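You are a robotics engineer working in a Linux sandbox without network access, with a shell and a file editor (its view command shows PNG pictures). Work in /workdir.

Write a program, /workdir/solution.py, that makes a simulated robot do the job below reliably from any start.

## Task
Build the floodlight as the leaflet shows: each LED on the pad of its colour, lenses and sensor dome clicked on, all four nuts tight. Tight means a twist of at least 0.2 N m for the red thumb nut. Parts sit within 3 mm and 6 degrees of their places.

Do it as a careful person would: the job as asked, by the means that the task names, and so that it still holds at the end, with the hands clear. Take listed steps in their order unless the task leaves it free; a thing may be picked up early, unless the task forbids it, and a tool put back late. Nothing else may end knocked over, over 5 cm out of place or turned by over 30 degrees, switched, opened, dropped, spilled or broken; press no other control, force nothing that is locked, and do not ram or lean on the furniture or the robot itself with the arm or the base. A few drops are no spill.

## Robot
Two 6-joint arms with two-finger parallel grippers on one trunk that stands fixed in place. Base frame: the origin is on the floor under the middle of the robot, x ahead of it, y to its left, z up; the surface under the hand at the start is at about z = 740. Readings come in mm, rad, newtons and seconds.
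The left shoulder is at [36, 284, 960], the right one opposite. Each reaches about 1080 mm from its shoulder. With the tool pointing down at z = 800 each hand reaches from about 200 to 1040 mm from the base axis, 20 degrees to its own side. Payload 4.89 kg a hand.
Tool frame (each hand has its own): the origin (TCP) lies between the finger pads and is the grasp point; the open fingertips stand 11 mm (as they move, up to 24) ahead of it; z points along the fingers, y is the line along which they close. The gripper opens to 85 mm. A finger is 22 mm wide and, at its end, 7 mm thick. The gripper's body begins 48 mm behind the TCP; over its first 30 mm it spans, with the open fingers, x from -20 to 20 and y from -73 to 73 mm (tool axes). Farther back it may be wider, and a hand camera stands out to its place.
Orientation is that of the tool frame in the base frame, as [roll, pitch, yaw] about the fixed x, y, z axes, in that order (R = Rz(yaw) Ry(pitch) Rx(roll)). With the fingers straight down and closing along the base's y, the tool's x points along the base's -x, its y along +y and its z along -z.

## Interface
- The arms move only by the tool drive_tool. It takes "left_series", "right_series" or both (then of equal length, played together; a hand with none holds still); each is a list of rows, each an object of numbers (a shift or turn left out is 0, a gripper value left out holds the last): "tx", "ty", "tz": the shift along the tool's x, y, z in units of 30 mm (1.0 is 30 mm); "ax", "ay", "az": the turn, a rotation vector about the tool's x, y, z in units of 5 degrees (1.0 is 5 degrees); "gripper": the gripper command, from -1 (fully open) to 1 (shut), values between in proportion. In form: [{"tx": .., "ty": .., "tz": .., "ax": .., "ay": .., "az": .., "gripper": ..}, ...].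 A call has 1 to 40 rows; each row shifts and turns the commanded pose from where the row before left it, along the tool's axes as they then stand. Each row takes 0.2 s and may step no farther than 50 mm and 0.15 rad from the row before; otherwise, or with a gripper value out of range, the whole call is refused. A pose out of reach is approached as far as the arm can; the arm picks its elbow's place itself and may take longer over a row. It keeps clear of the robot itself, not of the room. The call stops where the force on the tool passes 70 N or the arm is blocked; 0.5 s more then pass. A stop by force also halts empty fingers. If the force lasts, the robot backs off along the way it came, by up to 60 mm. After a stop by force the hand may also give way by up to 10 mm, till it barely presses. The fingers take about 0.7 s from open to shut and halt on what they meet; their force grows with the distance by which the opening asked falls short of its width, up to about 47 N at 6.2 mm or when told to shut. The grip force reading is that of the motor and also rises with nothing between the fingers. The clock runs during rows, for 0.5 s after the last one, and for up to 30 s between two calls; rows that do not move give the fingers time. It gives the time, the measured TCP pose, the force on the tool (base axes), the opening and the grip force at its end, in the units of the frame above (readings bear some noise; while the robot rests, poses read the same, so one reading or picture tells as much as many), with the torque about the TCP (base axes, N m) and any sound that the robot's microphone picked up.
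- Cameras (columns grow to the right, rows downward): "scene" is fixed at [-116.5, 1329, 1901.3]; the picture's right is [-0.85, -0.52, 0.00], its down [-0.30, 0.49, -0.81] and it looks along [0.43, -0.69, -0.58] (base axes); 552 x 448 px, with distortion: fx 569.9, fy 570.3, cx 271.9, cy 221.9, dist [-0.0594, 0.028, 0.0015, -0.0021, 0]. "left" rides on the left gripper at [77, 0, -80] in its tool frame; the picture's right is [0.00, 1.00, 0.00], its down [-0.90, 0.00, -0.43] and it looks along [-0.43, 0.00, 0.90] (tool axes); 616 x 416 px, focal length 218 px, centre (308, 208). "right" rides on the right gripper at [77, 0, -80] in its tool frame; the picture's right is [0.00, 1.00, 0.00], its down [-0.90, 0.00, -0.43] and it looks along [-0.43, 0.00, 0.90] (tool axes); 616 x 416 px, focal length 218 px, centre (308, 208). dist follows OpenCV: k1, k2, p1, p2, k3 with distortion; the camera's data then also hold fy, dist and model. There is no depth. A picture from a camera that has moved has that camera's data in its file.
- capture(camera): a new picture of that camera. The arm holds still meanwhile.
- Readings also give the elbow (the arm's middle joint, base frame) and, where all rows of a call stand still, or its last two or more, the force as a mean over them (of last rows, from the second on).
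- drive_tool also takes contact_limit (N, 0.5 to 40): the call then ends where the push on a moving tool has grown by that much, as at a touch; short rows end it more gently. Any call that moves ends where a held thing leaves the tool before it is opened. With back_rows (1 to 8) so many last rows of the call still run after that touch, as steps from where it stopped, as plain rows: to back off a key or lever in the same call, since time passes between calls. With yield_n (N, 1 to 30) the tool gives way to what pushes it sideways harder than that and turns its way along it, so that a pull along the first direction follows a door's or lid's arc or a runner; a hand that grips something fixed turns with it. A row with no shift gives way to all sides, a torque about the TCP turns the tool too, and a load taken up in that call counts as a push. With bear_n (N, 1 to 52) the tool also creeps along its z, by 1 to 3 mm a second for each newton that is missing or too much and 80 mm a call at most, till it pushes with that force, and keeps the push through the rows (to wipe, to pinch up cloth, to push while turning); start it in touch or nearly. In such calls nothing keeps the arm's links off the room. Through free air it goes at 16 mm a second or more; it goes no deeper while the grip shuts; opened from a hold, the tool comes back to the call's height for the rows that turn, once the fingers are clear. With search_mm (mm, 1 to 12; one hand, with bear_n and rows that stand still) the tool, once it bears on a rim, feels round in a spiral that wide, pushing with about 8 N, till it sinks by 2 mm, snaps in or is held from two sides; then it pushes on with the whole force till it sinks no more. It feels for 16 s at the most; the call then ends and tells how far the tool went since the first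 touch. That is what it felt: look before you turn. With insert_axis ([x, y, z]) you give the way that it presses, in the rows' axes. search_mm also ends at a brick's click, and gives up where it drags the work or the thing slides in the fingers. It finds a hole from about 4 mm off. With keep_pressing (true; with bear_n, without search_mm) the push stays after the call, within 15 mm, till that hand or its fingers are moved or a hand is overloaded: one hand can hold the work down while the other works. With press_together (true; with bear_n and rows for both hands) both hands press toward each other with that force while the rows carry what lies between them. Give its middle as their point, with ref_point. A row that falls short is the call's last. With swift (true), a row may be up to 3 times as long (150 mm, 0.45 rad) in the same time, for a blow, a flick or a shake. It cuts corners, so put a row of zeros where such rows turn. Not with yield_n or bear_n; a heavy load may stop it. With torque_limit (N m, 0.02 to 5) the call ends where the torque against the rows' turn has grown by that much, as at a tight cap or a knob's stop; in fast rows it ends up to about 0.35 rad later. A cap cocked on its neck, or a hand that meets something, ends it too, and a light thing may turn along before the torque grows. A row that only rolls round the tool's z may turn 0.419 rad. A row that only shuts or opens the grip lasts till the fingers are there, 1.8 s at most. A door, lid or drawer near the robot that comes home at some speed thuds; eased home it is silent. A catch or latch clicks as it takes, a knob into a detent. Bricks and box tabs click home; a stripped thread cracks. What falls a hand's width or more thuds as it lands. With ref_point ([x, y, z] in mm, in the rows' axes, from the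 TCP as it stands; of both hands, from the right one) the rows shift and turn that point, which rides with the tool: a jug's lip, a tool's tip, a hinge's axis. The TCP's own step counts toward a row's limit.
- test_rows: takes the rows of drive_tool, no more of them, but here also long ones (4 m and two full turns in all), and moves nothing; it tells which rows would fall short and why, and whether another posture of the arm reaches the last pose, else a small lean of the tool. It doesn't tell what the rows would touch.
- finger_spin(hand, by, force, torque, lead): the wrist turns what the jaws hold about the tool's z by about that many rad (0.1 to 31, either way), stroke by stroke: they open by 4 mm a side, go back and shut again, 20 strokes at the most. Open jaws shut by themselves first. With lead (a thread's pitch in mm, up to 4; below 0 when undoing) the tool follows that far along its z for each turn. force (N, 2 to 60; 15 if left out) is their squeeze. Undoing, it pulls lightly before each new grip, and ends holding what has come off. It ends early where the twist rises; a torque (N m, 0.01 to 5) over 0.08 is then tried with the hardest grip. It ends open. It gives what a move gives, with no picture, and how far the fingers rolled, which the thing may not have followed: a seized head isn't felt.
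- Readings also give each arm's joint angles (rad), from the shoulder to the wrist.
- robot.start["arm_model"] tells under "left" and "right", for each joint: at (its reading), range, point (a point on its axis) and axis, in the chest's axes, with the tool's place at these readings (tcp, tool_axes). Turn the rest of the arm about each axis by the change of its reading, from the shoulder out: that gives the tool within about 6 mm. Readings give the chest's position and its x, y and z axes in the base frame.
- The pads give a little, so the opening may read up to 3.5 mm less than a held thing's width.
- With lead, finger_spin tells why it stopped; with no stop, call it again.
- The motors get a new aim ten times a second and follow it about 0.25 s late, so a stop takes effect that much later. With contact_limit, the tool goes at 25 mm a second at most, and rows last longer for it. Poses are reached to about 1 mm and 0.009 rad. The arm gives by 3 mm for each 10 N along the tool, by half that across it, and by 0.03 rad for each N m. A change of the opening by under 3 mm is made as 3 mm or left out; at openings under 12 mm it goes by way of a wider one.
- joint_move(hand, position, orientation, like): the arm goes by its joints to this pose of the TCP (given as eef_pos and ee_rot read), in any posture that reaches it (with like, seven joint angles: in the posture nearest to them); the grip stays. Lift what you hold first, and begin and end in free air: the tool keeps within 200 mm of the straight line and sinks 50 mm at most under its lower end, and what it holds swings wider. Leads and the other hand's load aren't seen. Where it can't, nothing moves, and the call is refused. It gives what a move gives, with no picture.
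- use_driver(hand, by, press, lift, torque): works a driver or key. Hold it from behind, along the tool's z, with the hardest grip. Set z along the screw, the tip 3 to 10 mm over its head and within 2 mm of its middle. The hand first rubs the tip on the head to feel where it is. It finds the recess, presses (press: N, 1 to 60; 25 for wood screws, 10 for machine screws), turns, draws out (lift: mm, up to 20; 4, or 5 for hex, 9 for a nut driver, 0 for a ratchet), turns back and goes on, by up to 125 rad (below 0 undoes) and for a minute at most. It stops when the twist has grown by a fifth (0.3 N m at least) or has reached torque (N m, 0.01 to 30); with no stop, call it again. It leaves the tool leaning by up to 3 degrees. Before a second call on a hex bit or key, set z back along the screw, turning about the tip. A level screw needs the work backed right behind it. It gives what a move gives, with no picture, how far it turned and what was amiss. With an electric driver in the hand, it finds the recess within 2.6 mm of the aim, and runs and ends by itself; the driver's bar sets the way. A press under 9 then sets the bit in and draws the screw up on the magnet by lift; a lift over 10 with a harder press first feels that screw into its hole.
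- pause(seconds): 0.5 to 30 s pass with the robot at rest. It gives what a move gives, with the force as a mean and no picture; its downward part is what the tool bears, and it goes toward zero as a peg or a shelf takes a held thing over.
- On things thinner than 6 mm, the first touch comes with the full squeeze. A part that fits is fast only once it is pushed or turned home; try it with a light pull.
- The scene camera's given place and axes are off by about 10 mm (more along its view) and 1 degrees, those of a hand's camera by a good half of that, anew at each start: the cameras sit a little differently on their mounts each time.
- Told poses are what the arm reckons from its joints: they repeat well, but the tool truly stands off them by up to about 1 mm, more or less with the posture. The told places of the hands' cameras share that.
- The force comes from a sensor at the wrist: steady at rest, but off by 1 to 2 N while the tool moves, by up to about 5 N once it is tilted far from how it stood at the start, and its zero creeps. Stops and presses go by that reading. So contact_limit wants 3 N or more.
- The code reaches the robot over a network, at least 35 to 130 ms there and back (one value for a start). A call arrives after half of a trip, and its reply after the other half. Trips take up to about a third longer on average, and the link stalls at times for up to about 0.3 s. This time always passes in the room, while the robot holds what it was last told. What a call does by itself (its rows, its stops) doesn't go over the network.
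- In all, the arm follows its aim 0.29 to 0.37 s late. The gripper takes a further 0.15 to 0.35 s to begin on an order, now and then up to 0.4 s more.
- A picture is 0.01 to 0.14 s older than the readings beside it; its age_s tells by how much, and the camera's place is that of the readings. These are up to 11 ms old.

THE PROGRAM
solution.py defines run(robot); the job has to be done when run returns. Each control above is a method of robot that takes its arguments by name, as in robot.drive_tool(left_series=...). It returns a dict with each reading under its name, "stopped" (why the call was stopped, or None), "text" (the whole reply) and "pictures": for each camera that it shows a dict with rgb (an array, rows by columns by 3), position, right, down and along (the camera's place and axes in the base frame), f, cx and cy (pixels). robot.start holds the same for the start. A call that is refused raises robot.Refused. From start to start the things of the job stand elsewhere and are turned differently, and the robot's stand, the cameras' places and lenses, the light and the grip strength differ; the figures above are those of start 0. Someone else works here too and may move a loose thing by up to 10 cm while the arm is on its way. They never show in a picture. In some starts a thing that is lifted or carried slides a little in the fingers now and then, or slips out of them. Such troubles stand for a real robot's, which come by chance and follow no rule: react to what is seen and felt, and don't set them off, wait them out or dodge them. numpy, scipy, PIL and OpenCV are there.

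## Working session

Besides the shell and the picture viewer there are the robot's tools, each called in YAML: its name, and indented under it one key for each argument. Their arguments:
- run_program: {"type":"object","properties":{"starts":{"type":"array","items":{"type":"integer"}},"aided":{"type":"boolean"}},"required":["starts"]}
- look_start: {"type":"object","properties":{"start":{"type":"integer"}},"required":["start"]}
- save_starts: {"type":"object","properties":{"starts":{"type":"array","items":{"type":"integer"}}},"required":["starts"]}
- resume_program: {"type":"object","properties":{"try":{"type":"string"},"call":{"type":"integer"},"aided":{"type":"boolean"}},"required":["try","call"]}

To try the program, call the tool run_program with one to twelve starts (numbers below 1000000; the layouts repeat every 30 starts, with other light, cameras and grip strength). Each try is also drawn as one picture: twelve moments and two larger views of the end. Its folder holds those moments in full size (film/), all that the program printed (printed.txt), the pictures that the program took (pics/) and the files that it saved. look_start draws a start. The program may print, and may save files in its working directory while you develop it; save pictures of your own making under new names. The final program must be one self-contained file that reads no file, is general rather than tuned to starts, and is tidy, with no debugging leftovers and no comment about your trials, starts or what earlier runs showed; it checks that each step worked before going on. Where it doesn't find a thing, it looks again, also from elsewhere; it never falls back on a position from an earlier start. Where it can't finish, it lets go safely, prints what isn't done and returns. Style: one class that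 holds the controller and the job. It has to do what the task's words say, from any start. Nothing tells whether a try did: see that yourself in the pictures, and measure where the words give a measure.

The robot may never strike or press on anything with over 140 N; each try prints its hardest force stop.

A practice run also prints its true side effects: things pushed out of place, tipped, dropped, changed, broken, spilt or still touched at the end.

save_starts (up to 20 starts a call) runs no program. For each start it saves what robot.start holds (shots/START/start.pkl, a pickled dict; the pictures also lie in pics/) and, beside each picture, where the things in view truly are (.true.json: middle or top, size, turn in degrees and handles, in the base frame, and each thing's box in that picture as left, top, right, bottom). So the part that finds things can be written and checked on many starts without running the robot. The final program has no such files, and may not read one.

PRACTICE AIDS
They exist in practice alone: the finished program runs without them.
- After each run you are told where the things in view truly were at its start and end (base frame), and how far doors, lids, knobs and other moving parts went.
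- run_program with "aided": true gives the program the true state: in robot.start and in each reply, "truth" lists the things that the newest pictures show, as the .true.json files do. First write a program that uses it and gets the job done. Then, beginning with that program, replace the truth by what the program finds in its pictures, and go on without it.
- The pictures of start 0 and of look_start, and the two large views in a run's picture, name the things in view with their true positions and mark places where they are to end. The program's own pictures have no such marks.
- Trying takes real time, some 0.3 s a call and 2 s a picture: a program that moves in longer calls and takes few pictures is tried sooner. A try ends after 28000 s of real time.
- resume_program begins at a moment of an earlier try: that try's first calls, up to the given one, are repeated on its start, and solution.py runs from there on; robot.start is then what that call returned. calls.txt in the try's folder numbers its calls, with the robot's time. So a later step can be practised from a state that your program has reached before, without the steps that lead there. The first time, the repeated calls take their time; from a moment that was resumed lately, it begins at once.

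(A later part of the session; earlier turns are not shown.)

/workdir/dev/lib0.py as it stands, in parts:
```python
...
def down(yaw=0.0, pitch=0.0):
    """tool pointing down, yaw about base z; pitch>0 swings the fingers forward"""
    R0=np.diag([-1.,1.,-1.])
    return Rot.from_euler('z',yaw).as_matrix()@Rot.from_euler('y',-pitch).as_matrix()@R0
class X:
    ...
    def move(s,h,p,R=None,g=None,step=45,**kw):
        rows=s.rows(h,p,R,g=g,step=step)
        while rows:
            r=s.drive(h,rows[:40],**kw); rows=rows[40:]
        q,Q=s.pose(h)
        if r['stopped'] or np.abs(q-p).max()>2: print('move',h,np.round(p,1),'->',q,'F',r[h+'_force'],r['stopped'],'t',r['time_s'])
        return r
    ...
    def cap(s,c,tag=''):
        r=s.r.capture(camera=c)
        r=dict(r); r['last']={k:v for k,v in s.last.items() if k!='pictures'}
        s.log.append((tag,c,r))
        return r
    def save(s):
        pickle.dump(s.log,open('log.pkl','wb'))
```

View /workdir/dev/m.png

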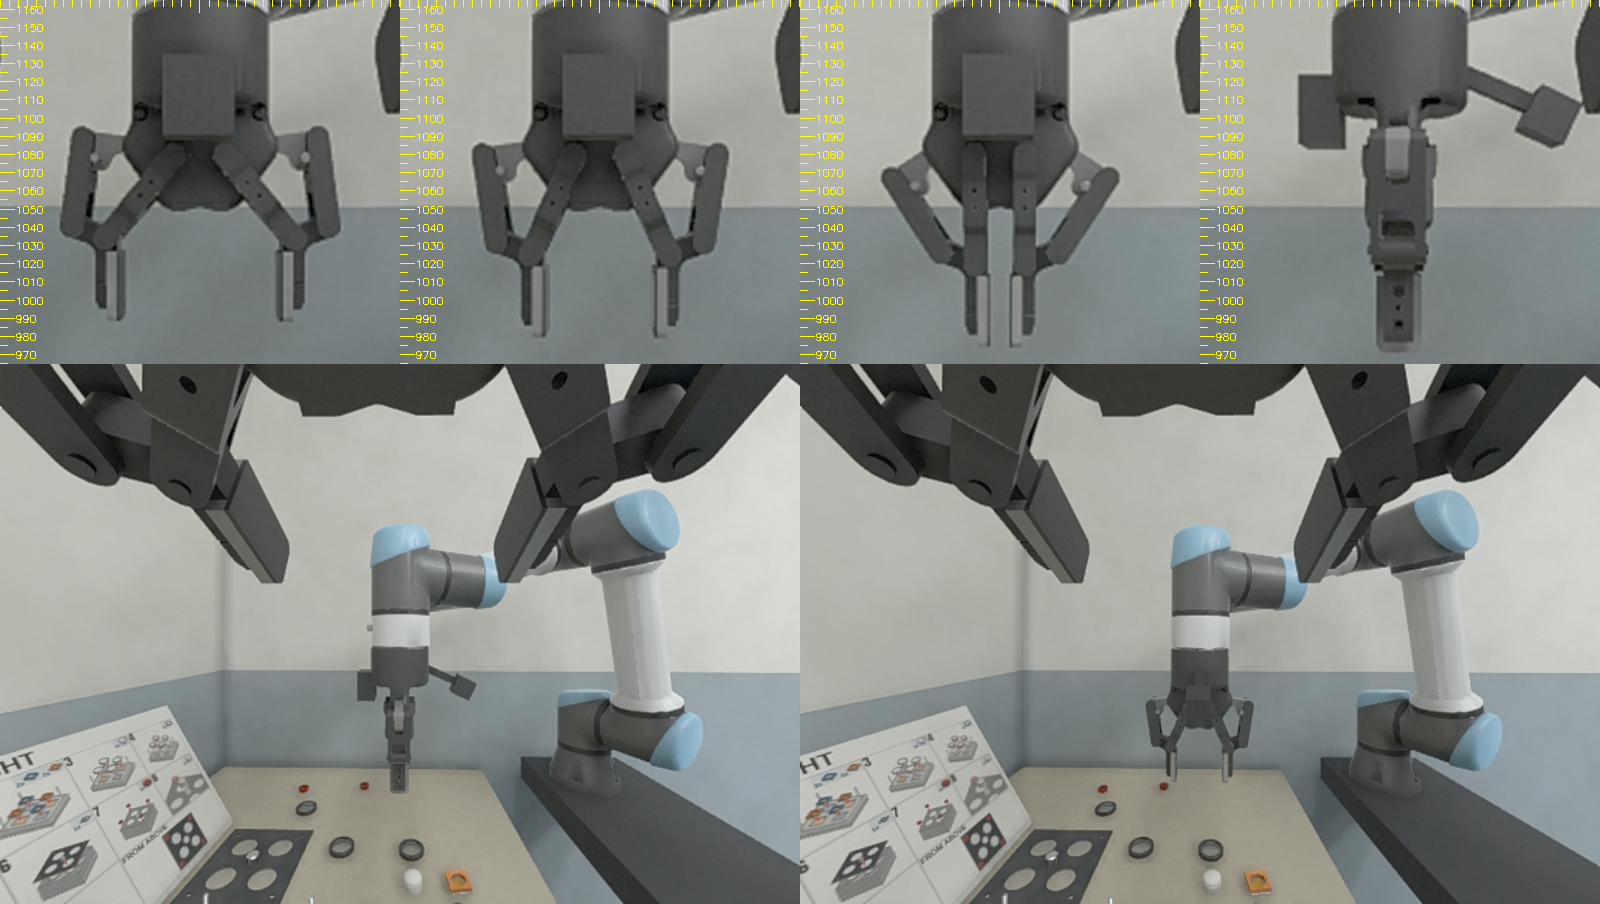

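```bash
cd /workdir
cat dev/lib0.py > solution.py; cat >> solution.py <<'E'
import cv2
def find_base(c):
    C=np.array([c['right'],c['down'],c['along']]).T; p=c['position']
    xs=np.arange(500,1000,2.); ys=np.arange(-250,250,2.)
    Y,X_=np.meshgrid(ys,xs); q=(np.stack([X_,Y,np.full_like(Y,770)],-1)-p)@C
    uv=(q[...,:2]/q[...,2:]*c['f']+[c['cx'],c['cy']]).astype(np.float32)
    im=cv2.remap(c['rgb'],uv[...,0],uv[...,1],cv2.INTER_LINEAR).astype(np.float32)
    s=(im[...,0]-im[...,2])/(im.sum(-1)+30); s=cv2.blur(s,(11,11))
    sh=lambda a,b:np.roll(s,(-a*18,-b*18),(0,1))
    sc=np.minimum(np.minimum(sh(-1,1),sh(1,-1))-0.15,np.minimum(-sh(1,1),-sh(-1,-1)))
    i,j=np.unravel_index(sc.argmax(),sc.shape); return sc.max(),xs[i],ys[j]
def run(robot):
    x=X(robot); best=(-9,)
    park={'left':[430,400,1050],'right':[430,-350,1050]}
    x.move('left',park['left'],down())
    for h,s in (('right',-1),('left',1)):
        for px,py,pit in ((480,330,0),(480,110,0),(720,110,0),(800,250,0.15),(720,330,0)):
            x.move(h,[px,s*py,1010],down(0,pit)); r=x.cap(h,'survey')
            best=max(best,find_base(r['pictures'][h]))
        _,bx,by=best
        cx=min(bx+10,770)
        for dx,dy,z,yw,pit in ((0,0,890,0,0),(0,0,890,100,0),(-20,40,980,50,0),(-20,-40,980,-50,0),(0,0,890,-100,0),(-70,0,890,0,0.6)):
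            x.move(h,[cx+dx,by+dy,z],down(np.radians(yw),pit)); x.cap(h,'cal')
        x.move(h,[cx-70,by,950],down())
        T=[t for tag,hh,r in x.log if hh==h for t in r.get('truth',[])]
        seen=set()
        for t in T:
            n=t['name'].split()[-1]; c=t['centre']
            if n in seen or c[1]*s<-30 or c[1]<-330 or np.hypot(c[0]-60,c[1]-s*420)>860 or n in('shell','base'): continue
            seen.add(n); x.move(h,[c[0],c[1],880],down()); x.cap(h,'hover '+n)
        x.move(h,park[h],down())
    print(best)
    for tag,h,r in x.log:
        r['last'].pop('truth',None)
    x.save()
E
```

```text
(no output)
```

run_program:
  starts: [3,17]
  aided: true

```text
start 3: the program ran to its end; ended at 78 s after 63 calls; force stops 0; side effects: none; picture: runs/008_start3/film.png
truly, at the start (base frame, mm): warm flood led middle [787.0, -116.0, 746.0], turned 126.0 degrees; flood reflector middle [656.0, 23.0, 756.0], turned -47.0 degrees; cool flood led middle [872.0, 422.0, 746.0], turned 137.0 degrees; flood reflector middle [987.0, 91.0, 756.0], turned 47.0 degrees; warm flood led middle [604.0, 113.0, 746.0], turned 152.0 degrees; flood reflector middle [983.0, 433.0, 756.0], turned -115.0 degrees; cool flood led middle [597.0, -144.0, 746.0], turned -13.0 degrees; flood reflector middle [682.0, 165.0, 756.0], turned -67.0 degrees; floodlight shell middle [907.0, 238.0, 763.0], turned -96.0 degrees; floodlight front middle [932.0, -208.0, 748.0], turned -90.0 degrees; flood lens middle [688.0, -228.0, 745.0], turned -30.0 degrees; red thumb nut middle [642.0, 290.0, 747.0], turned -59.0 degrees; flood lens middle [972.0, -363.0, 745.0], turned -141.0 degrees; red thumb nut middle [762.0, 452.0, 747.0], turned 70.0 degrees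; flood lens middle [714.0, -66.0, 745.0], turned 177.0 degrees; red thumb nut middle [704.0, -129.0, 747.0], turned -114.0 degrees
truly, at the end (base frame, mm): warm flood led middle [787.0, -116.0, 746.0], turned 126.0 degrees; flood reflector middle [656.0, 23.0, 756.0], turned -47.0 degrees; cool flood led middle [872.0, 422.0, 746.0], turned 137.0 degrees; flood reflector middle [987.0, 91.0, 756.0], turned 47.0 degrees; warm flood led middle [604.0, 113.0, 746.0], turned 152.0 degrees; flood reflector middle [983.0, 433.0, 756.0], turned -115.0 degrees; cool flood led middle [597.0, -144.0, 746.0], turned -13.0 degrees; flood reflector middle [682.0, 165.0, 756.0], turned -67.0 degrees; floodlight shell middle [907.0, 238.0, 763.0], turned -96.0 degrees; floodlight front middle [932.0, -208.0, 748.0], turned -90.0 degrees; flood lens middle [688.0, -228.0, 745.0], turned -30.0 degrees; red thumb nut middle [642.0, 290.0, 747.0], turned -59.0 degrees; flood lens middle [972.0, -363.0, 745.0], turned -141.0 degrees; red thumb nut middle [762.0, 452.0, 747.0], turned 70.0 degrees; flood lens middle [714.0, -66.0, 745.0], turned 177.0 degrees; red thumb nut middle [704.0, -129.0, 747.0], turned -114.0 degrees
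(np.float32(0.24744646), np.float64(846.0), np.float64(18.0))

start 17: the program ran to its end; ended at 74 s after 59 calls; force stops 0; side effects: none; picture: runs/008_start17/film.png
truly, at the start (base frame, mm): warm flood led middle [757.0, -248.0, 746.0], turned 67.0 degrees; flood reflector middle [724.0, 110.0, 756.0], turned 147.0 degrees; cool flood led middle [587.0, -101.0, 746.0], turned -83.0 degrees; flood reflector middle [489.0, 179.0, 756.0], turned -87.0 degrees; warm flood led middle [933.0, 96.0, 746.0], turned 145.0 degrees; flood reflector middle [733.0, 401.0, 756.0], turned 178.0 degrees; cool flood led middle [494.0, -284.0, 746.0], turned 81.0 degrees; flood reflector middle [578.0, 103.0, 756.0], turned -65.0 degrees; floodlight shell middle [902.0, 317.0, 763.0], turned -21.0 degrees; floodlight front middle [889.0, -286.0, 748.0], turned -87.0 degrees; flood lens middle [680.0, -166.0, 745.0], turned 96.0 degrees; red thumb nut middle [941.0, -6.0, 747.0], turned 136.0 degrees; flood lens middle [900.0, -513.0, 745.0], turned 28.0 degrees; red thumb nut middle [671.0, 195.0, 747.0], turned 43.0 degrees; flood lens middle [613.0, -426.0, 745.0], turned 8.0 degrees; red thumb nut middle [770.0, -429.0, 747.0], turned 116.0 degrees
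truly, at the end (base frame, mm): warm flood led middle [757.0, -248.0, 746.0], turned 67.0 degrees; flood reflector middle [724.0, 110.0, 756.0], turned 147.0 degrees; cool flood led middle [587.0, -101.0, 746.0], turned -83.0 degrees; flood reflector middle [489.0, 179.0, 756.0], turned -87.0 degrees; warm flood led middle [933.0, 96.0, 746.0], turned 145.0 degrees; flood reflector middle [733.0, 401.0, 756.0], turned 178.0 degrees; cool flood led middle [494.0, -284.0, 746.0], turned 81.0 degrees; flood reflector middle [578.0, 103.0, 756.0], turned -65.0 degrees; floodlight shell middle [902.0, 317.0, 763.0], turned -21.0 degrees; floodlight front middle [889.0, -286.0, 748.0], turned -87.0 degrees; flood lens middle [680.0, -166.0, 745.0], turned 96.0 degrees; red thumb nut middle [941.0, -6.0, 747.0], turned 136.0 degrees; flood lens middle [900.0, -513.0, 745.0], turned 28.0 degrees; red thumb nut middle [671.0, 195.0, 747.0], turned 43.0 degrees; flood lens middle [613.0, -426.0, 745.0], turned 8.0 degrees; red thumb nut middle [770.0, -429.0, 747.0], turned 116.0 degrees
move left [770. -30. 890.] -> [767.9 -29.2 891.3] F [0.3, 0.1, -0.2] None t 51.4
(np.float32(0.2417365), np.float64(794.0), np.float64(-30.0))
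```

```bash
cd /workdir; python3 - <<'E'
import pickle,glob
f=sorted(glob.glob('runs/*start3/log.pkl'))[-1]
L=pickle.load(open(f,'rb'))
for t,h,r in L[:4]+L[6:7]: print(t,h,[(x['name'][-6:],'box' in x) for x in r.get('truth',[])])
print({x['name']:(x['size'],x['centre']) for t,h,r in L for x in r.get('truth',[])})
E
du -sh runs/*start3; df -h /workdir | tail -1
```

```text
survey right [('od led', False), ('lector', False), ('od led', False), ('lector', False), ('od led', False), ('lector', False), ('od led', False), ('lector', False), (' shell', False), (' front', False), ('d lens', False), ('mb nut', False), ('d lens', False), ('mb nut', False), ('d lens', False), ('mb nut', False)]
survey right [('od led', False), ('lector', False), ('od led', False), ('lector', False), ('od led', False), ('lector', False), ('od led', False), ('lector', False), (' shell', False), (' front', False), ('d lens', False), ('mb nut', False), ('d lens', False), ('mb nut', False), ('d lens', False), ('mb nut', False)]
survey right [('od led', False), ('lector', False), ('od led', False), ('lector', False), ('od led', False), ('lector', False), ('od led', False), ('lector', False), (' shell', False), (' front', False), ('d lens', False), ('mb nut', False), ('d lens', False), ('mb nut', False), ('d lens', False), ('mb nut', False)]
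survey right [('od led', False), ('lector', False), ('od led', False), ('lector', False), ('od led', False), ('lector', False), ('od led', False), ('lector', False), (' shell', False), (' front', False), ('d lens', False), ('mb nut', False), ('d lens', False), ('mb nut', False), ('d lens', False), ('mb nut', False)]
cal right [('od led', False), ('lector', False), ('od led', False), ('lector', False), ('od led', False), ('lector', False), ('od led', False), ('lector', False), (' shell', False), (' front', False), ('d lens', False), ('mb nut', False), ('d lens', False), ('mb nut', False), ('d lens', False), ('mb nut', False)]
{'warm flood led': ([36.0, 36.0, 12.0], [604.0, 113.0, 746.0]), 'flood reflector': ([50.0, 50.0, 32.0], [682.0, 165.0, 756.0]), 'cool flood led': ([36.0, 36.0, 12.0], [597.0, -144.0, 746.0]), 'floodlight shell': ([168.0, 168.0, 46.0], [907.0, 238.0, 763.0]), 'floodlight front': ([172.0, 172.0, 17.0], [932.0, -208.0, 748.0]), 'flood lens': ([50.0, 50.0, 11.0], [714.0, -66.0, 745.0]), 'red thumb nut': ([26.0, 26.0, 14.0], [704.0, -129.0, 747.0])}
36M	runs/008_start3
/dev/vda        252G  1.7G   80G   3% /
```

run_program:
  starts: [32,35,36,38,45,52,53,55]
  aided: true

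```text
start 32: the program ran to its end; ended at 75 s after 61 calls; force stops 0; side effects: none; picture: runs/009_start32/film.png
truly, at the start (base frame, mm): warm flood led middle [517.0, 62.0, 746.0], turned -61.0 degrees; flood reflector middle [643.0, 257.0, 756.0], turned -105.0 degrees; cool flood led middle [599.0, 152.0, 746.0], turned -110.0 degrees; flood reflector middle [487.0, 325.0, 756.0], turned 84.0 degrees; warm flood led middle [847.0, -39.0, 746.0], turned -115.0 degrees; flood reflector middle [489.0, 160.0, 756.0], turned -60.0 degrees; cool flood led middle [513.0, -13.0, 746.0], turned -175.0 degrees; flood reflector middle [619.0, 355.0, 756.0], turned 165.0 degrees; floodlight shell middle [784.0, 244.0, 763.0], turned -89.0 degrees; floodlight front middle [795.0, -215.0, 748.0], turned -90.0 degrees; flood lens middle [545.0, -240.0, 745.0], turned -30.0 degrees; red thumb nut middle [801.0, 425.0, 747.0], turned -81.0 degrees; flood lens middle [628.0, -300.0, 745.0], turned 71.0 degrees; red thumb nut middle [714.0, 381.0, 747.0], turned 33.0 degrees; flood lens middle [650.0, -138.0, 745.0], turned -133.0 degrees; red thumb nut middle [587.0, -389.0, 747.0], turned 173.0 degrees
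truly, at the end (base frame, mm): warm flood led middle [517.0, 62.0, 746.0], turned -61.0 degrees; flood reflector middle [643.0, 257.0, 756.0], turned -105.0 degrees; cool flood led middle [599.0, 152.0, 746.0], turned -110.0 degrees; flood reflector middle [487.0, 325.0, 756.0], turned 84.0 degrees; warm flood led middle [847.0, -39.0, 746.0], turned -115.0 degrees; flood reflector middle [489.0, 160.0, 756.0], turned -60.0 degrees; cool flood led middle [513.0, -13.0, 746.0], turned -175.0 degrees; flood reflector middle [619.0, 355.0, 756.0], turned 165.0 degrees; floodlight shell middle [784.0, 244.0, 763.0], turned -89.0 degrees; floodlight front middle [795.0, -215.0, 748.0], turned -90.0 degrees; flood lens middle [545.0, -240.0, 745.0], turned -30.0 degrees; red thumb nut middle [801.0, 425.0, 747.0], turned -81.0 degrees; flood lens middle [628.0, -300.0, 745.0], turned 71.0 degrees; red thumb nut middle [714.0, 381.0, 747.0], turned 33.0 degrees; flood lens middle [650.0, -138.0, 745.0], turned -133.0 degrees; red thumb nut middle [587.0, -389.0, 747.0], turned 173.0 degrees
(np.float32(0.24313709), np.float64(706.0), np.float64(8.0))

start 35: the program ran to its end; ended at 73 s after 59 calls; force stops 0; side effects: none; picture: runs/009_start35/film.png
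truly, at the start (base frame, mm): warm flood led middle [724.0, -228.0, 746.0], turned -140.0 degrees; flood reflector middle [660.0, 240.0, 756.0], turned -162.0 degrees; cool flood led middle [606.0, 326.0, 746.0], turned 41.0 degrees; flood reflector middle [995.0, 442.0, 756.0], turned 73.0 degrees; warm flood led middle [615.0, 109.0, 746.0], turned -67.0 degrees; flood reflector middle [712.0, 83.0, 756.0], turned -2.0 degrees; cool flood led middle [985.0, 67.0, 746.0], turned -143.0 degrees; flood reflector middle [812.0, 109.0, 756.0], turned -115.0 degrees; floodlight shell middle [945.0, 195.0, 763.0], turned -90.0 degrees; floodlight front middle [902.0, -242.0, 748.0], turned -75.0 degrees; flood lens middle [882.0, -411.0, 745.0], turned -164.0 degrees; red thumb nut middle [715.0, 359.0, 747.0], turned -144.0 degrees; flood lens middle [558.0, -179.0, 745.0], turned 161.0 degrees; red thumb nut middle [951.0, 338.0, 747.0], turned -69.0 degrees; flood lens middle [638.0, -114.0, 745.0], turned -65.0 degrees; red thumb nut middle [1008.0, -488.0, 747.0], turned 91.0 degrees
truly, at the end (base frame, mm): warm flood led middle [724.0, -228.0, 746.0], turned -140.0 degrees; flood reflector middle [660.0, 240.0, 756.0], turned -162.0 degrees; cool flood led middle [606.0, 326.0, 746.0], turned 41.0 degrees; flood reflector middle [995.0, 442.0, 756.0], turned 73.0 degrees; warm flood led middle [615.0, 109.0, 746.0], turned -67.0 degrees; flood reflector middle [712.0, 83.0, 756.0], turned -2.0 degrees; cool flood led middle [985.0, 67.0, 746.0], turned -143.0 degrees; flood reflector middle [812.0, 109.0, 756.0], turned -115.0 degrees; floodlight shell middle [945.0, 195.0, 763.0], turned -90.0 degrees; floodlight front middle [902.0, -242.0, 748.0],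 turned -75.0 degrees; flood lens middle [882.0, -411.0, 745.0], turned -164.0 degrees; red thumb nut middle [715.0, 359.0, 747.0], turned -144.0 degrees; flood lens middle [558.0, -179.0, 745.0], turned 161.0 degrees; red thumb nut middle [951.0, 338.0, 747.0], turned -69.0 degrees; flood lens middle [638.0, -114.0, 745.0], turned -65.0 degrees; red thumb nut middle [1008.0, -488.0, 747.0], turned 91.0 degrees
(np.float32(0.25521058), np.float64(850.0), np.float64(-42.0))

start 36: the program ran to its end; ended at 79 s after 61 calls; force stops 0; side effects: none; picture: runs/009_start36/film.png
truly, at the start (base frame, mm): warm flood led middle [544.0, 13.0, 746.0], turned -98.0 degrees; flood reflector middle [657.0, 171.0, 756.0], turned 28.0 degrees; cool flood led middle [656.0, -40.0, 746.0], turned 112.0 degrees; flood reflector middle [671.0, 323.0, 756.0], turned -126.0 degrees; warm flood led middle [650.0, -392.0, 746.0], turned 171.0 degrees; flood reflector middle [628.0, 73.0, 756.0], turned -97.0 degrees; cool flood led middle [578.0, -148.0, 746.0], turned -152.0 degrees; flood reflector middle [900.0, 334.0, 756.0], turned 162.0 degrees; floodlight shell middle [877.0, 175.0, 763.0], turned -90.0 degrees; floodlight front middle [821.0, -307.0, 748.0], turned -95.0 degrees; flood lens middle [671.0, -253.0, 745.0], turned -68.0 degrees; red thumb nut middle [668.0, 240.0, 747.0], turned -132.0 degrees; flood lens middle [786.0, -571.0, 745.0], turned -41.0 degrees; red thumb nut middle [570.0, 103.0, 747.0], turned -178.0 degrees; flood lens middle [656.0, -128.0, 745.0], turned -63.0 degrees; red thumb nut middle [681.0, -457.0, 747.0], turned -100.0 degrees
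truly, at the end (base frame, mm): warm flood led middle [544.0, 13.0, 746.0], turned -98.0 degrees; flood reflector middle [657.0, 171.0, 756.0], turned 28.0 degrees; cool flood led middle [656.0, -40.0, 746.0], turned 112.0 degrees; flood reflector middle [671.0, 323.0, 756.0], turned -126.0 degrees; warm flood led middle [650.0, -392.0, 746.0], turned 171.0 degrees; flood reflector middle [628.0, 73.0, 756.0], turned -97.0 degrees; cool flood led middle [578.0, -148.0, 746.0], turned -152.0 degrees; flood reflector middle [900.0, 334.0, 756.0], turned 162.0 degrees; floodlight shell middle [877.0, 175.0, 763.0], turned -90.0 degrees; floodlight front middle [821.0, -307.0, 748.0], turned -95.0 degrees; flood lens middle [671.0, -253.0, 745.0], turned -68.0 degrees; red thumb nut middle [668.0, 240.0, 747.0], turned -132.0 degrees; flood lens middle [786.0, -571.0, 745.0], turned -41.0 degrees; red thumb nut middle [570.0, 103.0, 747.0], turned -178.0 degrees; flood lens middle [656.0, -128.0, 745.0], turned -63.0 degrees; red thumb nut middle [681.0, -457.0, 747.0], turned -100.0 degrees
(np.float32(0.2511473), np.float64(806.0), np.float64(-90.0))

start 38: the program ran to its end; ended at 84 s after 65 calls; force stops 0; side effects: none; picture: runs/009_start38/film.png
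truly, at the start (base frame, mm): warm flood led middle [490.0, 90.0, 746.0], turned -176.0 degrees; flood reflector middle [496.0, 246.0, 756.0], turned -123.0 degrees; cool flood led middle [666.0, -381.0, 746.0], turned -144.0 degrees; flood reflector middle [541.0, -85.0, 756.0], turned 170.0 degrees; warm flood led middle [616.0, -295.0, 746.0], turned -60.0 degrees; flood reflector middle [883.0, 312.0, 756.0], turned -68.0 degrees; cool flood led middle [609.0, -45.0, 746.0], turned -113.0 degrees; flood reflector middle [641.0, 275.0, 756.0], turned -79.0 degrees; floodlight shell middle [738.0, 115.0, 763.0], turned 96.0 degrees; floodlight front middle [800.0, -283.0, 748.0], turned -93.0 degrees; flood lens middle [671.0, -464.0, 745.0], turned -40.0 degrees; red thumb nut middle [597.0, 207.0, 747.0], turned -88.0 degrees; flood lens middle [774.0, -440.0, 745.0], turned -94.0 degrees; red thumb nut middle [460.0, 5.0, 747.0], turned -154.0 degrees; flood lens middle [543.0, -235.0, 745.0], turned 89.0 degrees; red thumb nut middle [623.0, -140.0, 747.0], turned -86.0 degrees
truly, at the end (base frame, mm): warm flood led middle [490.0, 90.0, 746.0], turned -176.0 degrees; flood reflector middle [496.0, 246.0, 756.0], turned -123.0 degrees; cool flood led middle [666.0, -381.0, 746.0], turned -144.0 degrees; flood reflector middle [541.0, -85.0, 756.0], turned 170.0 degrees; warm flood led middle [616.0, -295.0, 746.0], turned -60.0 degrees; flood reflector middle [883.0, 312.0, 756.0], turned -68.0 degrees; cool flood led middle [609.0, -45.0, 746.0], turned -113.0 degrees; flood reflector middle [641.0, 275.0, 756.0], turned -79.0 degrees; floodlight shell middle [738.0, 115.0, 763.0], turned 96.0 degrees; floodlight front middle [800.0, -283.0, 748.0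], turned -93.0 degrees; flood lens middle [671.0, -464.0, 745.0], turned -40.0 degrees; red thumb nut middle [597.0, 207.0, 747.0], turned -88.0 degrees; flood lens middle [774.0, -440.0, 745.0], turned -94.0 degrees; red thumb nut middle [460.0, 5.0, 747.0], turned -154.0 degrees; flood lens middle [543.0, -235.0, 745.0], turned 89.0 degrees; red thumb nut middle [623.0, -140.0, 747.0], turned -86.0 degrees
move right [460.   5. 880.] -> [458.6   2.8 879.3] F [-0.1, 0.1, 0.0] None t 42.1
(np.float32(0.2490296), np.float64(754.0), np.float64(-94.0))

start 45: the program ran to its end; ended at 74 s after 63 calls; force stops 0; side effects: none; picture: runs/009_start45/film.png
truly, at the start (base frame, mm): warm flood led middle [431.0, 104.0, 746.0], turned 11.0 degrees; flood reflector middle [615.0, 205.0, 756.0], turned 176.0 degrees; cool flood led middle [545.0, 213.0, 746.0], turned -96.0 degrees; flood reflector middle [767.0, 367.0, 756.0], turned -67.0 degrees; warm flood led middle [509.0, 5.0, 746.0], turned 94.0 degrees; flood reflector middle [589.0, 354.0, 756.0], turned -18.0 degrees; cool flood led middle [486.0, -86.0, 746.0], turned 111.0 degrees; flood reflector middle [344.0, 116.0, 756.0], turned 132.0 degrees; floodlight shell middle [741.0, 223.0, 763.0], turned -90.0 degrees; floodlight front middle [661.0, -198.0, 748.0], turned 16.0 degrees; flood lens middle [508.0, -237.0, 745.0], turned 89.0 degrees; red thumb nut middle [597.0, 143.0, 747.0], turned -29.0 degrees; flood lens middle [389.0, -193.0, 745.0], turned -112.0 degrees; red thumb nut middle [579.0, 273.0, 747.0], turned 145.0 degrees; flood lens middle [504.0, 86.0, 745.0], turned -20.0 degrees; red thumb nut middle [651.0, -468.0, 747.0], turned 5.0 degrees
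truly, at the end (base frame, mm): warm flood led middle [431.0, 104.0, 746.0], turned 11.0 degrees; flood reflector middle [615.0, 205.0, 756.0], turned 176.0 degrees; cool flood led middle [545.0, 213.0, 746.0], turned -96.0 degrees; flood reflector middle [767.0, 367.0, 756.0], turned -67.0 degrees; warm flood led middle [509.0, 5.0, 746.0], turned 94.0 degrees; flood reflector middle [589.0, 354.0, 756.0], turned -18.0 degrees; cool flood led middle [486.0, -86.0, 746.0], turned 111.0 degrees; flood reflector middle [344.0, 116.0, 756.0], turned 132.0 degrees; floodlight shell middle [741.0, 223.0, 763.0], turned -90.0 degrees; floodlight front middle [661.0, -198.0, 748.0], turned 16.0 degrees; flood lens middle [508.0, -237.0, 745.0], turned 89.0 degrees; red thumb nut middle [597.0, 143.0, 747.0], turned -29.0 degrees; flood lens middle [389.0, -193.0, 745.0], turned -112.0 degrees; red thumb nut middle [579.0, 273.0, 747.0], turned 145.0 degrees; flood lens middle [504.0, 86.0, 745.0], turned -20.0 degrees; red thumb nut middle [651.0, -468.0, 747.0], turned 5.0 degrees
(np.float32(0.24915907), np.float64(656.0), np.float64(20.0))

start 52: the program ran to its end; ended at 74 s after 63 calls; force stops 0; side effects: none; picture: runs/009_start52/film.png
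truly, at the start (base frame, mm): warm flood led middle [937.0, 46.0, 746.0], turned -131.0 degrees; flood reflector middle [578.0, 126.0, 756.0], turned -157.0 degrees; cool flood led middle [665.0, 53.0, 746.0], turned 56.0 degrees; flood reflector middle [693.0, 154.0, 756.0], turned 117.0 degrees; warm flood led middle [700.0, -276.0, 746.0], turned 61.0 degrees; flood reflector middle [676.0, 249.0, 756.0], turned -82.0 degrees; cool flood led middle [529.0, -302.0, 746.0], turned 24.0 degrees; flood reflector middle [771.0, 442.0, 756.0], turned 33.0 degrees; floodlight shell middle [860.0, 289.0, 763.0], turned -1.0 degrees; floodlight front middle [895.0, -215.0, 748.0], turned -90.0 degrees; flood lens middle [565.0, -91.0, 745.0], turned -135.0 degrees; red thumb nut middle [922.0, 141.0, 747.0], turned 91.0 degrees; flood lens middle [737.0, -199.0, 745.0], turned -165.0 degrees; red thumb nut middle [689.0, 377.0, 747.0], turned 139.0 degrees; flood lens middle [802.0, -445.0, 745.0], turned 140.0 degrees; red thumb nut middle [649.0, -96.0, 747.0], turned 122.0 degrees
truly, at the end (base frame, mm): warm flood led middle [937.0, 46.0, 746.0], turned -131.0 degrees; flood reflector middle [578.0, 126.0, 756.0], turned -157.0 degrees; cool flood led middle [665.0, 53.0, 746.0], turned 56.0 degrees; flood reflector middle [693.0, 154.0, 756.0], turned 117.0 degrees; warm flood led middle [700.0, -276.0, 746.0], turned 61.0 degrees; flood reflector middle [676.0, 249.0, 756.0], turned -82.0 degrees; cool flood led middle [529.0, -302.0, 746.0], turned 24.0 degrees; flood reflector middle [771.0, 442.0, 756.0], turned 33.0 degrees; floodlight shell middle [860.0, 289.0, 763.0], turned -1.0 degrees; floodlight front middle [895.0, -215.0, 748.0], turned -90.0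 degrees; flood lens middle [565.0, -91.0, 745.0], turned -135.0 degrees; red thumb nut middle [922.0, 141.0, 747.0], turned 91.0 degrees; flood lens middle [737.0, -199.0, 745.0], turned -165.0 degrees; red thumb nut middle [689.0, 377.0, 747.0], turned 139.0 degrees; flood lens middle [802.0, -445.0, 745.0], turned 140.0 degrees; red thumb nut middle [649.0, -96.0, 747.0], turned 122.0 degrees
(np.float32(0.2457487), np.float64(808.0), np.float64(14.0))

start 53: the program ran to its end; ended at 79 s after 59 calls; force stops 0; side effects: none; picture: runs/009_start53/film.png
truly, at the start (base frame, mm): warm flood led middle [711.0, -138.0, 746.0], turned -23.0 degrees; flood reflector middle [757.0, 439.0, 756.0], turned 11.0 degrees; cool flood led middle [805.0, 159.0, 746.0], turned 116.0 degrees; flood reflector middle [708.0, 141.0, 756.0], turned 99.0 degrees; warm flood led middle [592.0, -165.0, 746.0], turned -177.0 degrees; flood reflector middle [769.0, 286.0, 756.0], turned 76.0 degrees; cool flood led middle [773.0, -167.0, 746.0], turned -110.0 degrees; flood reflector middle [1050.0, 345.0, 756.0], turned 150.0 degrees; floodlight shell middle [945.0, 195.0, 763.0], turned -90.0 degrees; floodlight front middle [922.0, -257.0, 748.0], turned -82.0 degrees; flood lens middle [1017.0, -470.0, 745.0], turned -18.0 degrees; red thumb nut middle [870.0, 320.0, 747.0], turned -111.0 degrees; flood lens middle [816.0, -405.0, 745.0], turned -78.0 degrees; red thumb nut middle [551.0, 207.0, 747.0], turned 50.0 degrees; flood lens middle [675.0, -35.0, 745.0], turned 33.0 degrees; red thumb nut middle [917.0, -414.0, 747.0], turned -96.0 degrees
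truly, at the end (base frame, mm): flood reflector middle [757.0, 439.0, 756.0], turned 11.0 degrees; cool flood led middle [805.0, 159.0, 746.0], turned 116.0 degrees; flood reflector middle [708.0, 141.0, 756.0], turned 99.0 degrees; warm flood led middle [592.0, -165.0, 746.0], turned -177.0 degrees; flood reflector middle [769.0, 286.0, 756.0], turned 76.0 degrees; cool flood led middle [773.0, -167.0, 746.0], turned -110.0 degrees; flood reflector middle [1050.0, 345.0, 756.0], turned 150.0 degrees; floodlight shell middle [945.0, 195.0, 763.0], turned -90.0 degrees; floodlight front middle [922.0, -257.0, 748.0], turned -82.0 degrees; flood lens middle [1017.0, -470.0, 745.0], turned -18.0 degrees; red thumb nut middle [870.0, 320.0, 747.0], turned -111.0 degrees; flood lens middle [816.0, -405.0, 745.0], turned -78.0 degrees; red thumb nut middle [551.0, 207.0, 747.0], turned 50.0 degrees; flood lens middle [675.0, -35.0, 745.0], turned 33.0 degrees; red thumb nut middle [917.0, -414.0, 747.0], turned -96.0 degrees; flood lens middle [608.0, -295.0, 745.0], turned 67.0 degrees
move left [757. 439. 880.] -> [759.4 438.3 879.3] F [-0.5, -0.1, -0.3] None t 69.8
(np.float32(0.23551145), np.float64(854.0), np.float64(-36.0))

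start 55: the program ran to its end; ended at 77 s after 61 calls; force stops 0; side effects: none; picture: runs/009_start55/film.png
truly, at the start (base frame, mm): warm flood led middle [513.0, 20.0, 746.0], turned 108.0 degrees; flood reflector middle [718.0, 286.0, 756.0], turned -73.0 degrees; cool flood led middle [584.0, 127.0, 746.0], turned -3.0 degrees; flood reflector middle [646.0, 45.0, 756.0], turned 11.0 degrees; warm flood led middle [931.0, 3.0, 746.0], turned 95.0 degrees; flood reflector middle [638.0, 196.0, 756.0], turned 177.0 degrees; cool flood led middle [672.0, -136.0, 746.0], turned 0.0 degrees; flood reflector middle [855.0, 354.0, 756.0], turned -35.0 degrees; floodlight shell middle [880.0, 178.0, 763.0], turned -89.0 degrees; floodlight front middle [844.0, -262.0, 748.0], turned -134.0 degrees; flood lens middle [670.0, -280.0, 745.0], turned 167.0 degrees; red thumb nut middle [707.0, 418.0, 747.0], turned -150.0 degrees; flood lens middle [773.0, -432.0, 745.0], turned 66.0 degrees; red thumb nut middle [945.0, 55.0, 747.0], turned 7.0 degrees; flood lens middle [618.0, -58.0, 745.0], turned -111.0 degrees; red thumb nut middle [906.0, -497.0, 747.0], turned 17.0 degrees
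truly, at the end (base frame, mm): warm flood led middle [513.0, 20.0, 746.0], turned 108.0 degrees; flood reflector middle [718.0, 286.0, 756.0], turned -73.0 degrees; cool flood led middle [584.0, 127.0, 746.0], turned -3.0 degrees; flood reflector middle [646.0, 45.0, 756.0], turned 11.0 degrees; warm flood led middle [931.0, 3.0, 746.0], turned 95.0 degrees; flood reflector middle [638.0, 196.0, 756.0], turned 177.0 degrees; cool flood led middle [672.0, -136.0, 746.0], turned 0.0 degrees; flood reflector middle [855.0, 354.0, 756.0], turned -35.0 degrees; floodlight shell middle [880.0, 178.0, 763.0], turned -89.0 degrees; floodlight front middle [844.0, -262.0, 748.0], turned -134.0 degrees; flood lens middle [670.0, -280.0, 745.0], turned 167.0 degrees; red thumb nut middle [707.0, 418.0, 747.0], turned -150.0 degrees; flood lens middle [773.0, -432.0, 745.0], turned 66.0 degrees; red thumb nut middle [945.0, 55.0, 747.0], turned 7.0 degrees; flood lens middle [618.0, -58.0, 745.0], turned -111.0 degrees; red thumb nut middle [906.0, -497.0, 747.0], turned 17.0 degrees
move left [770. -36. 890.] -> [772.5 -35.2 889.6] F [-0.1, 0.0, 0.2] None t 50.9
(np.float32(0.24959585), np.float64(802.0), np.float64(-36.0))
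```

```bash
cd /workdir/dev; cat > p1_head.py <<'E'
"""Builds the floodlight of the leaflet with two arms and their hand cameras.

Lengths are in mm, angles in rad. A part's place is the middle of its underside.
"""
from types import SimpleNamespace

import cv2
import numpy as np
from scipy.ndimage import map_coordinates
from scipy.optimize import least_squares
from scipy.spatial.transform import Rotation

SIDE = {"left": 1.0, "right": -1.0}
UP = np.array([0.0, 0.0, 1.0])
CORNERS = np.array([(-1.0, -1.0), (1.0, -1.0), (1.0, 1.0), (-1.0, 1.0)])

# The base, with heights over the table.
PLATE_HALF, PLATE_TOP = 85.0, 30.0
PAD_PITCH, PAD_HALF = 36.0, 16.0
STUD_PITCH, STUD_TOP = 68.0, 92.0


# ---------------------------------------------------------------- geometry

def turn(vector):
    return Rotation.from_rotvec(vector).as_matrix()


def about_z(angle):
    return turn(UP * angle)


def wrap(angle, period=2 * np.pi):
    return (angle + period / 2) % period - period / 2


def tool_axes(yaw, lean=0.0):
    """Fingers down; a positive lean swings them away from the camera's side."""
    return about_z(yaw) @ turn([0.0, -lean, 0.0]) @ np.diag([-1.0, 1.0, -1.0])


def tip_length(opening):
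    """How far the fingertips stand ahead of the TCP."""
    return np.sqrt(53.7 ** 2 - (opening / 2 - 7.0) ** 2) - 29.4


def ring(radius, height, middle=(0.0, 0.0), count=48):
    angles = np.arange(count) * 2 * np.pi / count
    return np.c_[middle[0] + radius * np.cos(angles), middle[1] + radius * np.sin(angles),
                 np.full(count, float(height))]


def square(half, height, middle=(0.0, 0.0)):
    return np.c_[CORNERS * half + middle, np.full(4, float(height))]


def box(xs, ys, zs):
    return np.array([(x, y, z) for x in xs for y in ys for z in zs], float)


def gripper_hulls(opening):
    """Convex pieces of the gripper that its camera sees, in tool axes."""
    tip, half = tip_length(opening), opening / 2
    pieces = [box((-20, 20), (-30, 30), (-46, -80))]
    for s in (-1, 1):
        pieces.append(box((-11, 11), (s * half, s * (half + 7.5)), (tip, tip - 38)))
        pieces.append(box((-8, 8), (s * half, s * (half + 14)), (tip - 6, tip - 38)))
        pieces.append(np.r_[box((-17, 17), (s * (half - 1), s * (half + 27)), (tip - 37, tip - 48)),
                            box((-20, 20), (s * 5, s * 78), (-62, -80))])
    return pieces


# ---------------------------------------------------------------- pictures

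def camera_pose(view, mount):
    """True axes and place of a camera, given the error of its mount."""
    return view.told_axes @ turn(mount[3:]), view.told_place + view.told_axes @ mount[:3]


def project(view, points):
    local = (points - view.place) @ view.axes
    return local[..., :2] / np.maximum(local[..., 2:], 1.0) * view.focal + view.centre


def paint_out(view, points, grow=2):
    """Marks the pixels behind a convex body as useless."""
    hull = cv2.convexHull(np.round(project(view, points)).astype(np.int32))
    cv2.fillConvexPoly(view.clear, hull, 0)
    cv2.polylines(view.clear, [hull], True, 0, 2 * grow + 1)


def make_view(picture, tcp, axes, opening):
    told = np.array([picture["right"], picture["down"], picture["along"]], float).T
    rgb = picture["rgb"].astype(np.float32)
    r, g, b = rgb[:240:2, ::2].reshape(-1, 3).T
    beige = (r > 0.93 * g) & (r < 1.45 * g) & (b < 0.93 * g) & (b > 0.6 * g) & (g > 50)
    table = np.median(np.c_[r, g, b][beige] if beige.sum() > 500 else rgb.reshape(-1, 3), axis=0)
    return SimpleNamespace(
        colour=(rgb / table).astype(np.float32), told_axes=Rotation.from_matrix(told).as_matrix(),
        told_place=np.array(picture["position"], float), focal=picture["f"],
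        centre=np.array([picture["cx"] - 0.5, picture["cy"] - 0.5]),
        tcp=tcp, tool=axes, opening=opening)


def register(view, mount, grow=2):
    """Gives a view its true camera pose and the mask of what the gripper hides."""
    view.axes, view.place = camera_pose(view, mount)
    view.clear = np.ones(view.colour.shape[:2], np.uint8)
    for piece in gripper_hulls(view.opening):
        paint_out(view, view.tcp + piece @ view.tool.T, grow)
    return view


def flatten(view, xs, ys, height):
    """The view laid on a level plane: colours relative to the table's, and where they are valid."""
    grid = np.stack([*np.meshgrid(xs, ys, indexing="ij"), np.full((len(xs), len(ys)), height)], -1)
    u, v = np.moveaxis(project(view, grid).astype(np.float32), -1, 0)
    colour = cv2.remap(view.colour, u, v, cv2.INTER_LINEAR, borderMode=cv2.BORDER_REPLICATE)
    return colour, cv2.remap(view.clear, u, v, cv2.INTER_NEAREST) > 0


def pad_middles(base):
    return base.place + np.c_[CORNERS * PAD_PITCH, np.full(4, PLATE_TOP)] @ about_z(base.yaw).T


def find_pads(view, height):
    """Score, middle and turn of the best square of four coloured pads in a view."""
    step = 2.0
    xs, ys = np.arange(400, 1100, step), np.arange(-350, 350, step)
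    colour, valid = flatten(view, xs, ys, height)
    tint = cv2.blur((colour[..., 0] - colour[..., 2]) / (colour.sum(-1) + 0.3) * valid, (11, 11))
    best = (0.0, None, None)
    for yaw in np.radians(np.arange(-45, 45, 5)):
        shifts = np.round(CORNERS * PAD_PITCH @ about_z(yaw)[:2, :2].T / step).astype(int)
        pads = np.sort([np.roll(tint, -shift, (0, 1)) for shift in shifts], axis=0)
        score = np.minimum(-pads[1], pads[2])
        i, j = np.unravel_index(score.argmax(), score.shape)
        if score[i, j] > best[0]:
            best = (score[i, j], np.array([xs[i], ys[j]]), yaw)
    return best


def sight_pads(view, base):
    """(index, pixel, warm) for each pad that a view shows whole."""
    step, sightings = 0.5, []
    offsets = np.arange(-40, 40.1, step)
    for index, (x, y, z) in enumerate(pad_middles(base)):
        colour, valid = flatten(view, x + offsets, y + offsets, z)
        tint = colour[..., 0] - colour[..., 2]
        inner, outer = np.median(tint[70:91, 70:91]), np.median(tint)
        count, labels, stats, middles = cv2.connectedComponentsWithStats(
            ((tint - (inner + outer) / 2) * np.sign(inner - outer) > 0).astype(np.uint8))
        blob = labels[80, 80]
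        whole = valid[cv2.dilate((labels == blob).astype(np.uint8), np.ones((7, 7))) > 0].all()
        if blob and whole and abs(np.sqrt(stats[blob, 4]) * step - 2 * PAD_HALF) < 2.5:
            dy, dx = offsets[0] + middles[blob] * step
            sightings.append((index, project(view, np.array([x + dx, y + dy, z])), inner > outer))
    return sightings


def calibrate(views, base):
    """Error of a camera's mount and the base's pose, from its pads as seen from several sides."""
    values = np.r_[np.zeros(6), base.place, base.yaw]
    spread = np.r_[[6.0] * 3, [0.012] * 3]

    def misses(v):
        pads = pad_middles(SimpleNamespace(place=v[6:9], yaw=v[9]))
        out = [v[:6] / spread * 0.15]
        for view, sightings in zip(views, seen):
            view.axes, view.place = camera_pose(view, v[:6])
            out += [project(view, pads[index]) - pixel for index, pixel, _ in sightings]
        return np.concatenate(out)

    for grow in (12, 3, 3):
        base = SimpleNamespace(place=values[6:9], yaw=values[9])
        seen = [sight_pads(register(view, values[:6], grow), base) for view in views]
        if sum(len(s) >= 2 for s in seen) < len(views) // 2:
            return None
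        fit = least_squares(misses, values, loss="soft_l1", f_scale=0.3, x_scale="jac")
        values = fit.x
    if sum(len(s) >= 2 for s in seen) < len(views) - 1 or np.percentile(np.abs(fit.fun), 90) > 0.7:
        return None
    votes = np.zeros(4)
    for index, _, warm in sum(seen, []):
        votes[index] += 1 if warm else -1
    return SimpleNamespace(mount=values[:6], place=values[6:9], yaw=values[9], fun=fit.fun,
                           pads=["warm" if vote > 0 else "cool" for vote in votes])
E
cat > data.py <<'E'
import pickle,glob,re,numpy as np,json,os
from scipy.spatial.transform import Rotation
np.set_printoptions(suppress=True,linewidth=200,precision=2)
def load(M,f):
    L=pickle.load(open(f,'rb')); V=[]; T=[]
    for t,h,r in L:
        l=r['last']; v=M.make_view(r['pictures'][h],np.array(l[h+'_eef_pos']),Rotation.from_euler('xyz',l[h+'_ee_rot']).as_matrix(),l[h+'_grip_width'])
        v.hand=h; v.tag=t; v.rgb=r['pictures'][h]['rgb']; V.append(v)
        for x in r.get('truth',[]):
            if not any(np.hypot(x['centre'][0]-y['centre'][0],x['centre'][1]-y['centre'][1])<5 for y in T): T.append(x)
    return V,T
FILES=sorted(glob.glob('/workdir/runs/00[89]_*/log.pkl'))
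E
python3 - <<'E'
from data import *
import p1_head as M, time
from types import SimpleNamespace as NS
CAL={}
for f in FILES:
    V,T=load(M,f); t0=time.time()
    s,xy,yaw=max((M.find_pads(M.register(v,np.zeros(6),12),770) for v in V if v.tag=='survey'),key=lambda a:a[0])
    for h in ('left','right'):
        c=M.calibrate([v for v in V if v.hand==h and v.tag=='cal'],NS(place=np.r_[xy,740],yaw=yaw))
        if c is None: print(f,h,'FAIL',s,xy,yaw); continue
        print(f[-16:-8],h[0],'%.2f'%s,c.mount[:3],np.degrees(c.mount[3:]),c.place,'%.2f'%np.degrees(c.yaw),len(c.fun),'%.2f %.2f'%(np.sqrt(np.mean(c.fun**2)),np.percentile(np.abs(c.fun),90)),''.join(p[0] for p in c.pads))
        CAL[f,h]=c
pickle.dump(CAL,open('CAL.pkl','wb')); print(time.time()-t0)
E
```

```text
/workdir/runs/008_start17/log.pkl left FAIL 0.3327299 [792. -36.] 0.0
_start17 r 0.33 [ 2.62 -0.39  7.5 ] [ 0.87  0.35 -0.11] [799.71 -35.11 739.76] -0.02 54 0.13 0.21 cwcw
8_start3 l 0.33 [-5.25  4.89 -6.13] [-0.16  0.87 -0.37] [849.89  15.36 742.11] 0.51 52 0.19 0.26 cwcw
8_start3 r 0.33 [0.08 0.19 2.17] [-0.51  0.01  0.27] [850.23  14.68 740.43] 0.14 54 0.12 0.17 cwcw
/workdir/runs/009_start32/log.pkl left FAIL 0.33196154 [700.  28.] 0.0
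_start32 r 0.33 [ 8.06 -1.19  1.6 ] [ 0.34 -0.16 -0.51] [700.28  14.24 740.28] 0.17 54 0.13 0.20 cwcw
_start35 l 0.33 [-5.05  0.93  5.56] [ 0.26  0.56 -0.77] [850.7  -34.33 740.  ] 0.36 50 0.11 0.16 cwcw
_start35 r 0.33 [ 1.72 -0.41  4.53] [-0.58  0.54  0.15] [850.28 -34.7  740.92] 0.07 52 0.12 0.14 cwcw
_start36 l 0.33 [-4.6   0.98 -5.55] [-0.07 -0.23  0.09] [800.33 -84.64 740.79] 0.21 54 0.12 0.18 cwcw
_start36 r 0.33 [ 2.47 -2.35 -6.92] [ 0.25  0.15 -0.5 ] [800.67 -84.95 740.84] -0.14 54 0.12 0.17 cwcw
_start38 l 0.33 [-0.26 -4.39 10.95] [ 0.11  0.15 -0.16] [750.17 -85.24 740.  ] 0.02 54 0.10 0.15 cwcw
_start38 r 0.33 [-5.97 -3.53  1.71] [ 0.18 -0.48  0.31] [750.13 -85.69 741.53] -0.45 54 0.11 0.18 cwcw
_start45 l 0.35 [-7.93 -0.58 -4.15] [-0.17  0.14  0.81] [649.97  14.9  739.68] -0.10 54 0.13 0.22 cwcw
_start45 r 0.35 [-0.17 -0.98 -5.3 ] [0.23 0.49 0.03] [649.55  14.48 739.37] 0.12 54 0.12 0.21 cwcw
_start52 l 0.34 [-3.47 -2.87  6.64] [-0.75 -0.53 -0.6 ] [800.33  16.16 740.01] 0.32 54 0.13 0.19 cwcw
_start52 r 0.34 [-0.13 -2.54 -4.43] [ 0.67 -0.15 -0.56] [799.77  15.3  740.42] 0.30 54 0.11 0.17 cwcw
_start53 l 0.33 [  1.5  -10.05  -4.22] [ 0.49 -0.27 -0.34] [850.11 -35.16 741.38] 0.12 54 0.12 0.20 cwcw
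_start53 r 0.33 [ -1.23  -6.04 -11.98] [-0.07 -0.15  0.1 ] [849.78 -35.23 739.95] 0.02 52 0.12 0.20 cwcw
_start55 l 0.33 [-2.32 -2.38 -3.12] [ 0.03 -0.02  0.09] [801.01 -34.99 741.35] -0.23 54 0.17 0.26 cwcw
_start55 r 0.33 [-2.88 -2.2   0.15] [-0.33  0.29  0.02] [800.51 -35.51 740.51] 0.08 54 0.12 0.18 cwcw
1.677002191543579
```

```bash
cd /workdir/dev; python3 - <<'E'
from data import *
import p1_head as M, cv2
CAL=pickle.load(open('CAL.pkl','rb'))
ims=[]
for f in FILES:
    V,T=load(M,f)
    for h in ('left','right'):
        vs=[v for v in V if v.hand==h]
        rel=np.mean([v.tool.T@(v.told_place-v.tcp) for v in vs],0); sd=np.std([v.tool.T@(v.told_place-v.tcp) for v in vs],0)
        rr=[Rotation.from_matrix(v.tool.T@v.told_axes) for v in vs]; rm=Rotation.concatenate(rr).mean()
        if f in FILES[:3]: print(h,rel,sd,rm.as_euler('xyz',degrees=True),np.std([(r*rm.inv()).as_rotvec() for r in rr],0)*1000)
        if (f,h) not in CAL or len(ims)>=8: continue
        mx=np.percentile([v.colour.mean(-1) for v in vs],80,axis=0)
        v=vs[0]; v.told_place=v.tcp+v.tool@rel; v.told_axes=v.tool@rm.as_matrix(); M.register(v,CAL[f,h].mount)
        im=cv2.cvtColor((np.clip(mx,0,1)**.6*255).astype(np.uint8),cv2.COLOR_GRAY2BGR); k=6
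        im=cv2.resize(im,None,fx=k,fy=k,interpolation=cv2.INTER_CUBIC)
        pcs=M.gripper_hulls(85.1)
        for p in (pcs[1],pcs[4]):
            uv=(M.project(v,v.tcp+p@v.tool.T)+.5)*k-.5
            cv2.polylines(im,[cv2.convexHull(np.round(uv).astype(np.int32))],True,(0,0,255),1)
        c=M.project(v,v.tcp+v.tool@[11,0,11]).astype(int)
        ims.append(np.hstack([im[(c[1]-8)*k:(c[1]+42)*k,(c[0]-105)*k:(c[0]-72)*k],im[(c[1]-8)*k:(c[1]+42)*k,(c[0]+72)*k:(c[0]+105)*k]]))
cv2.imwrite('m.png',np.vstack([np.hstack(ims[:4]),np.hstack(ims[4:8])]))
E
```

```text
left [ 75.7    1.57 -79.62] [0.21 0.2  0.15] [-25.45  -0.03  90.16] [0.97 0.82 0.57]
right [ 76.6   -0.65 -80.61] [0.21 0.14 0.24] [-25.45  -0.    90.17] [1.08 0.71 0.55]
left [ 75.73   1.61 -79.73] [0.17 0.16 0.18] [-25.4   -0.02  89.9 ] [1.32 1.03 0.51]
right [ 76.6   -0.73 -80.54] [0.19 0.21 0.21] [-25.42  -0.02  89.91] [1.23 1.16 0.67]
left [ 75.79   1.58 -79.61] [0.16 0.16 0.18] [-25.56  -0.1   90.04] [1.33 1.62 0.97]
right [ 76.64  -0.6  -80.6 ] [0.2  0.17 0.23] [-25.52  -0.1   90.07] [1.11 1.46 0.8 ]
```

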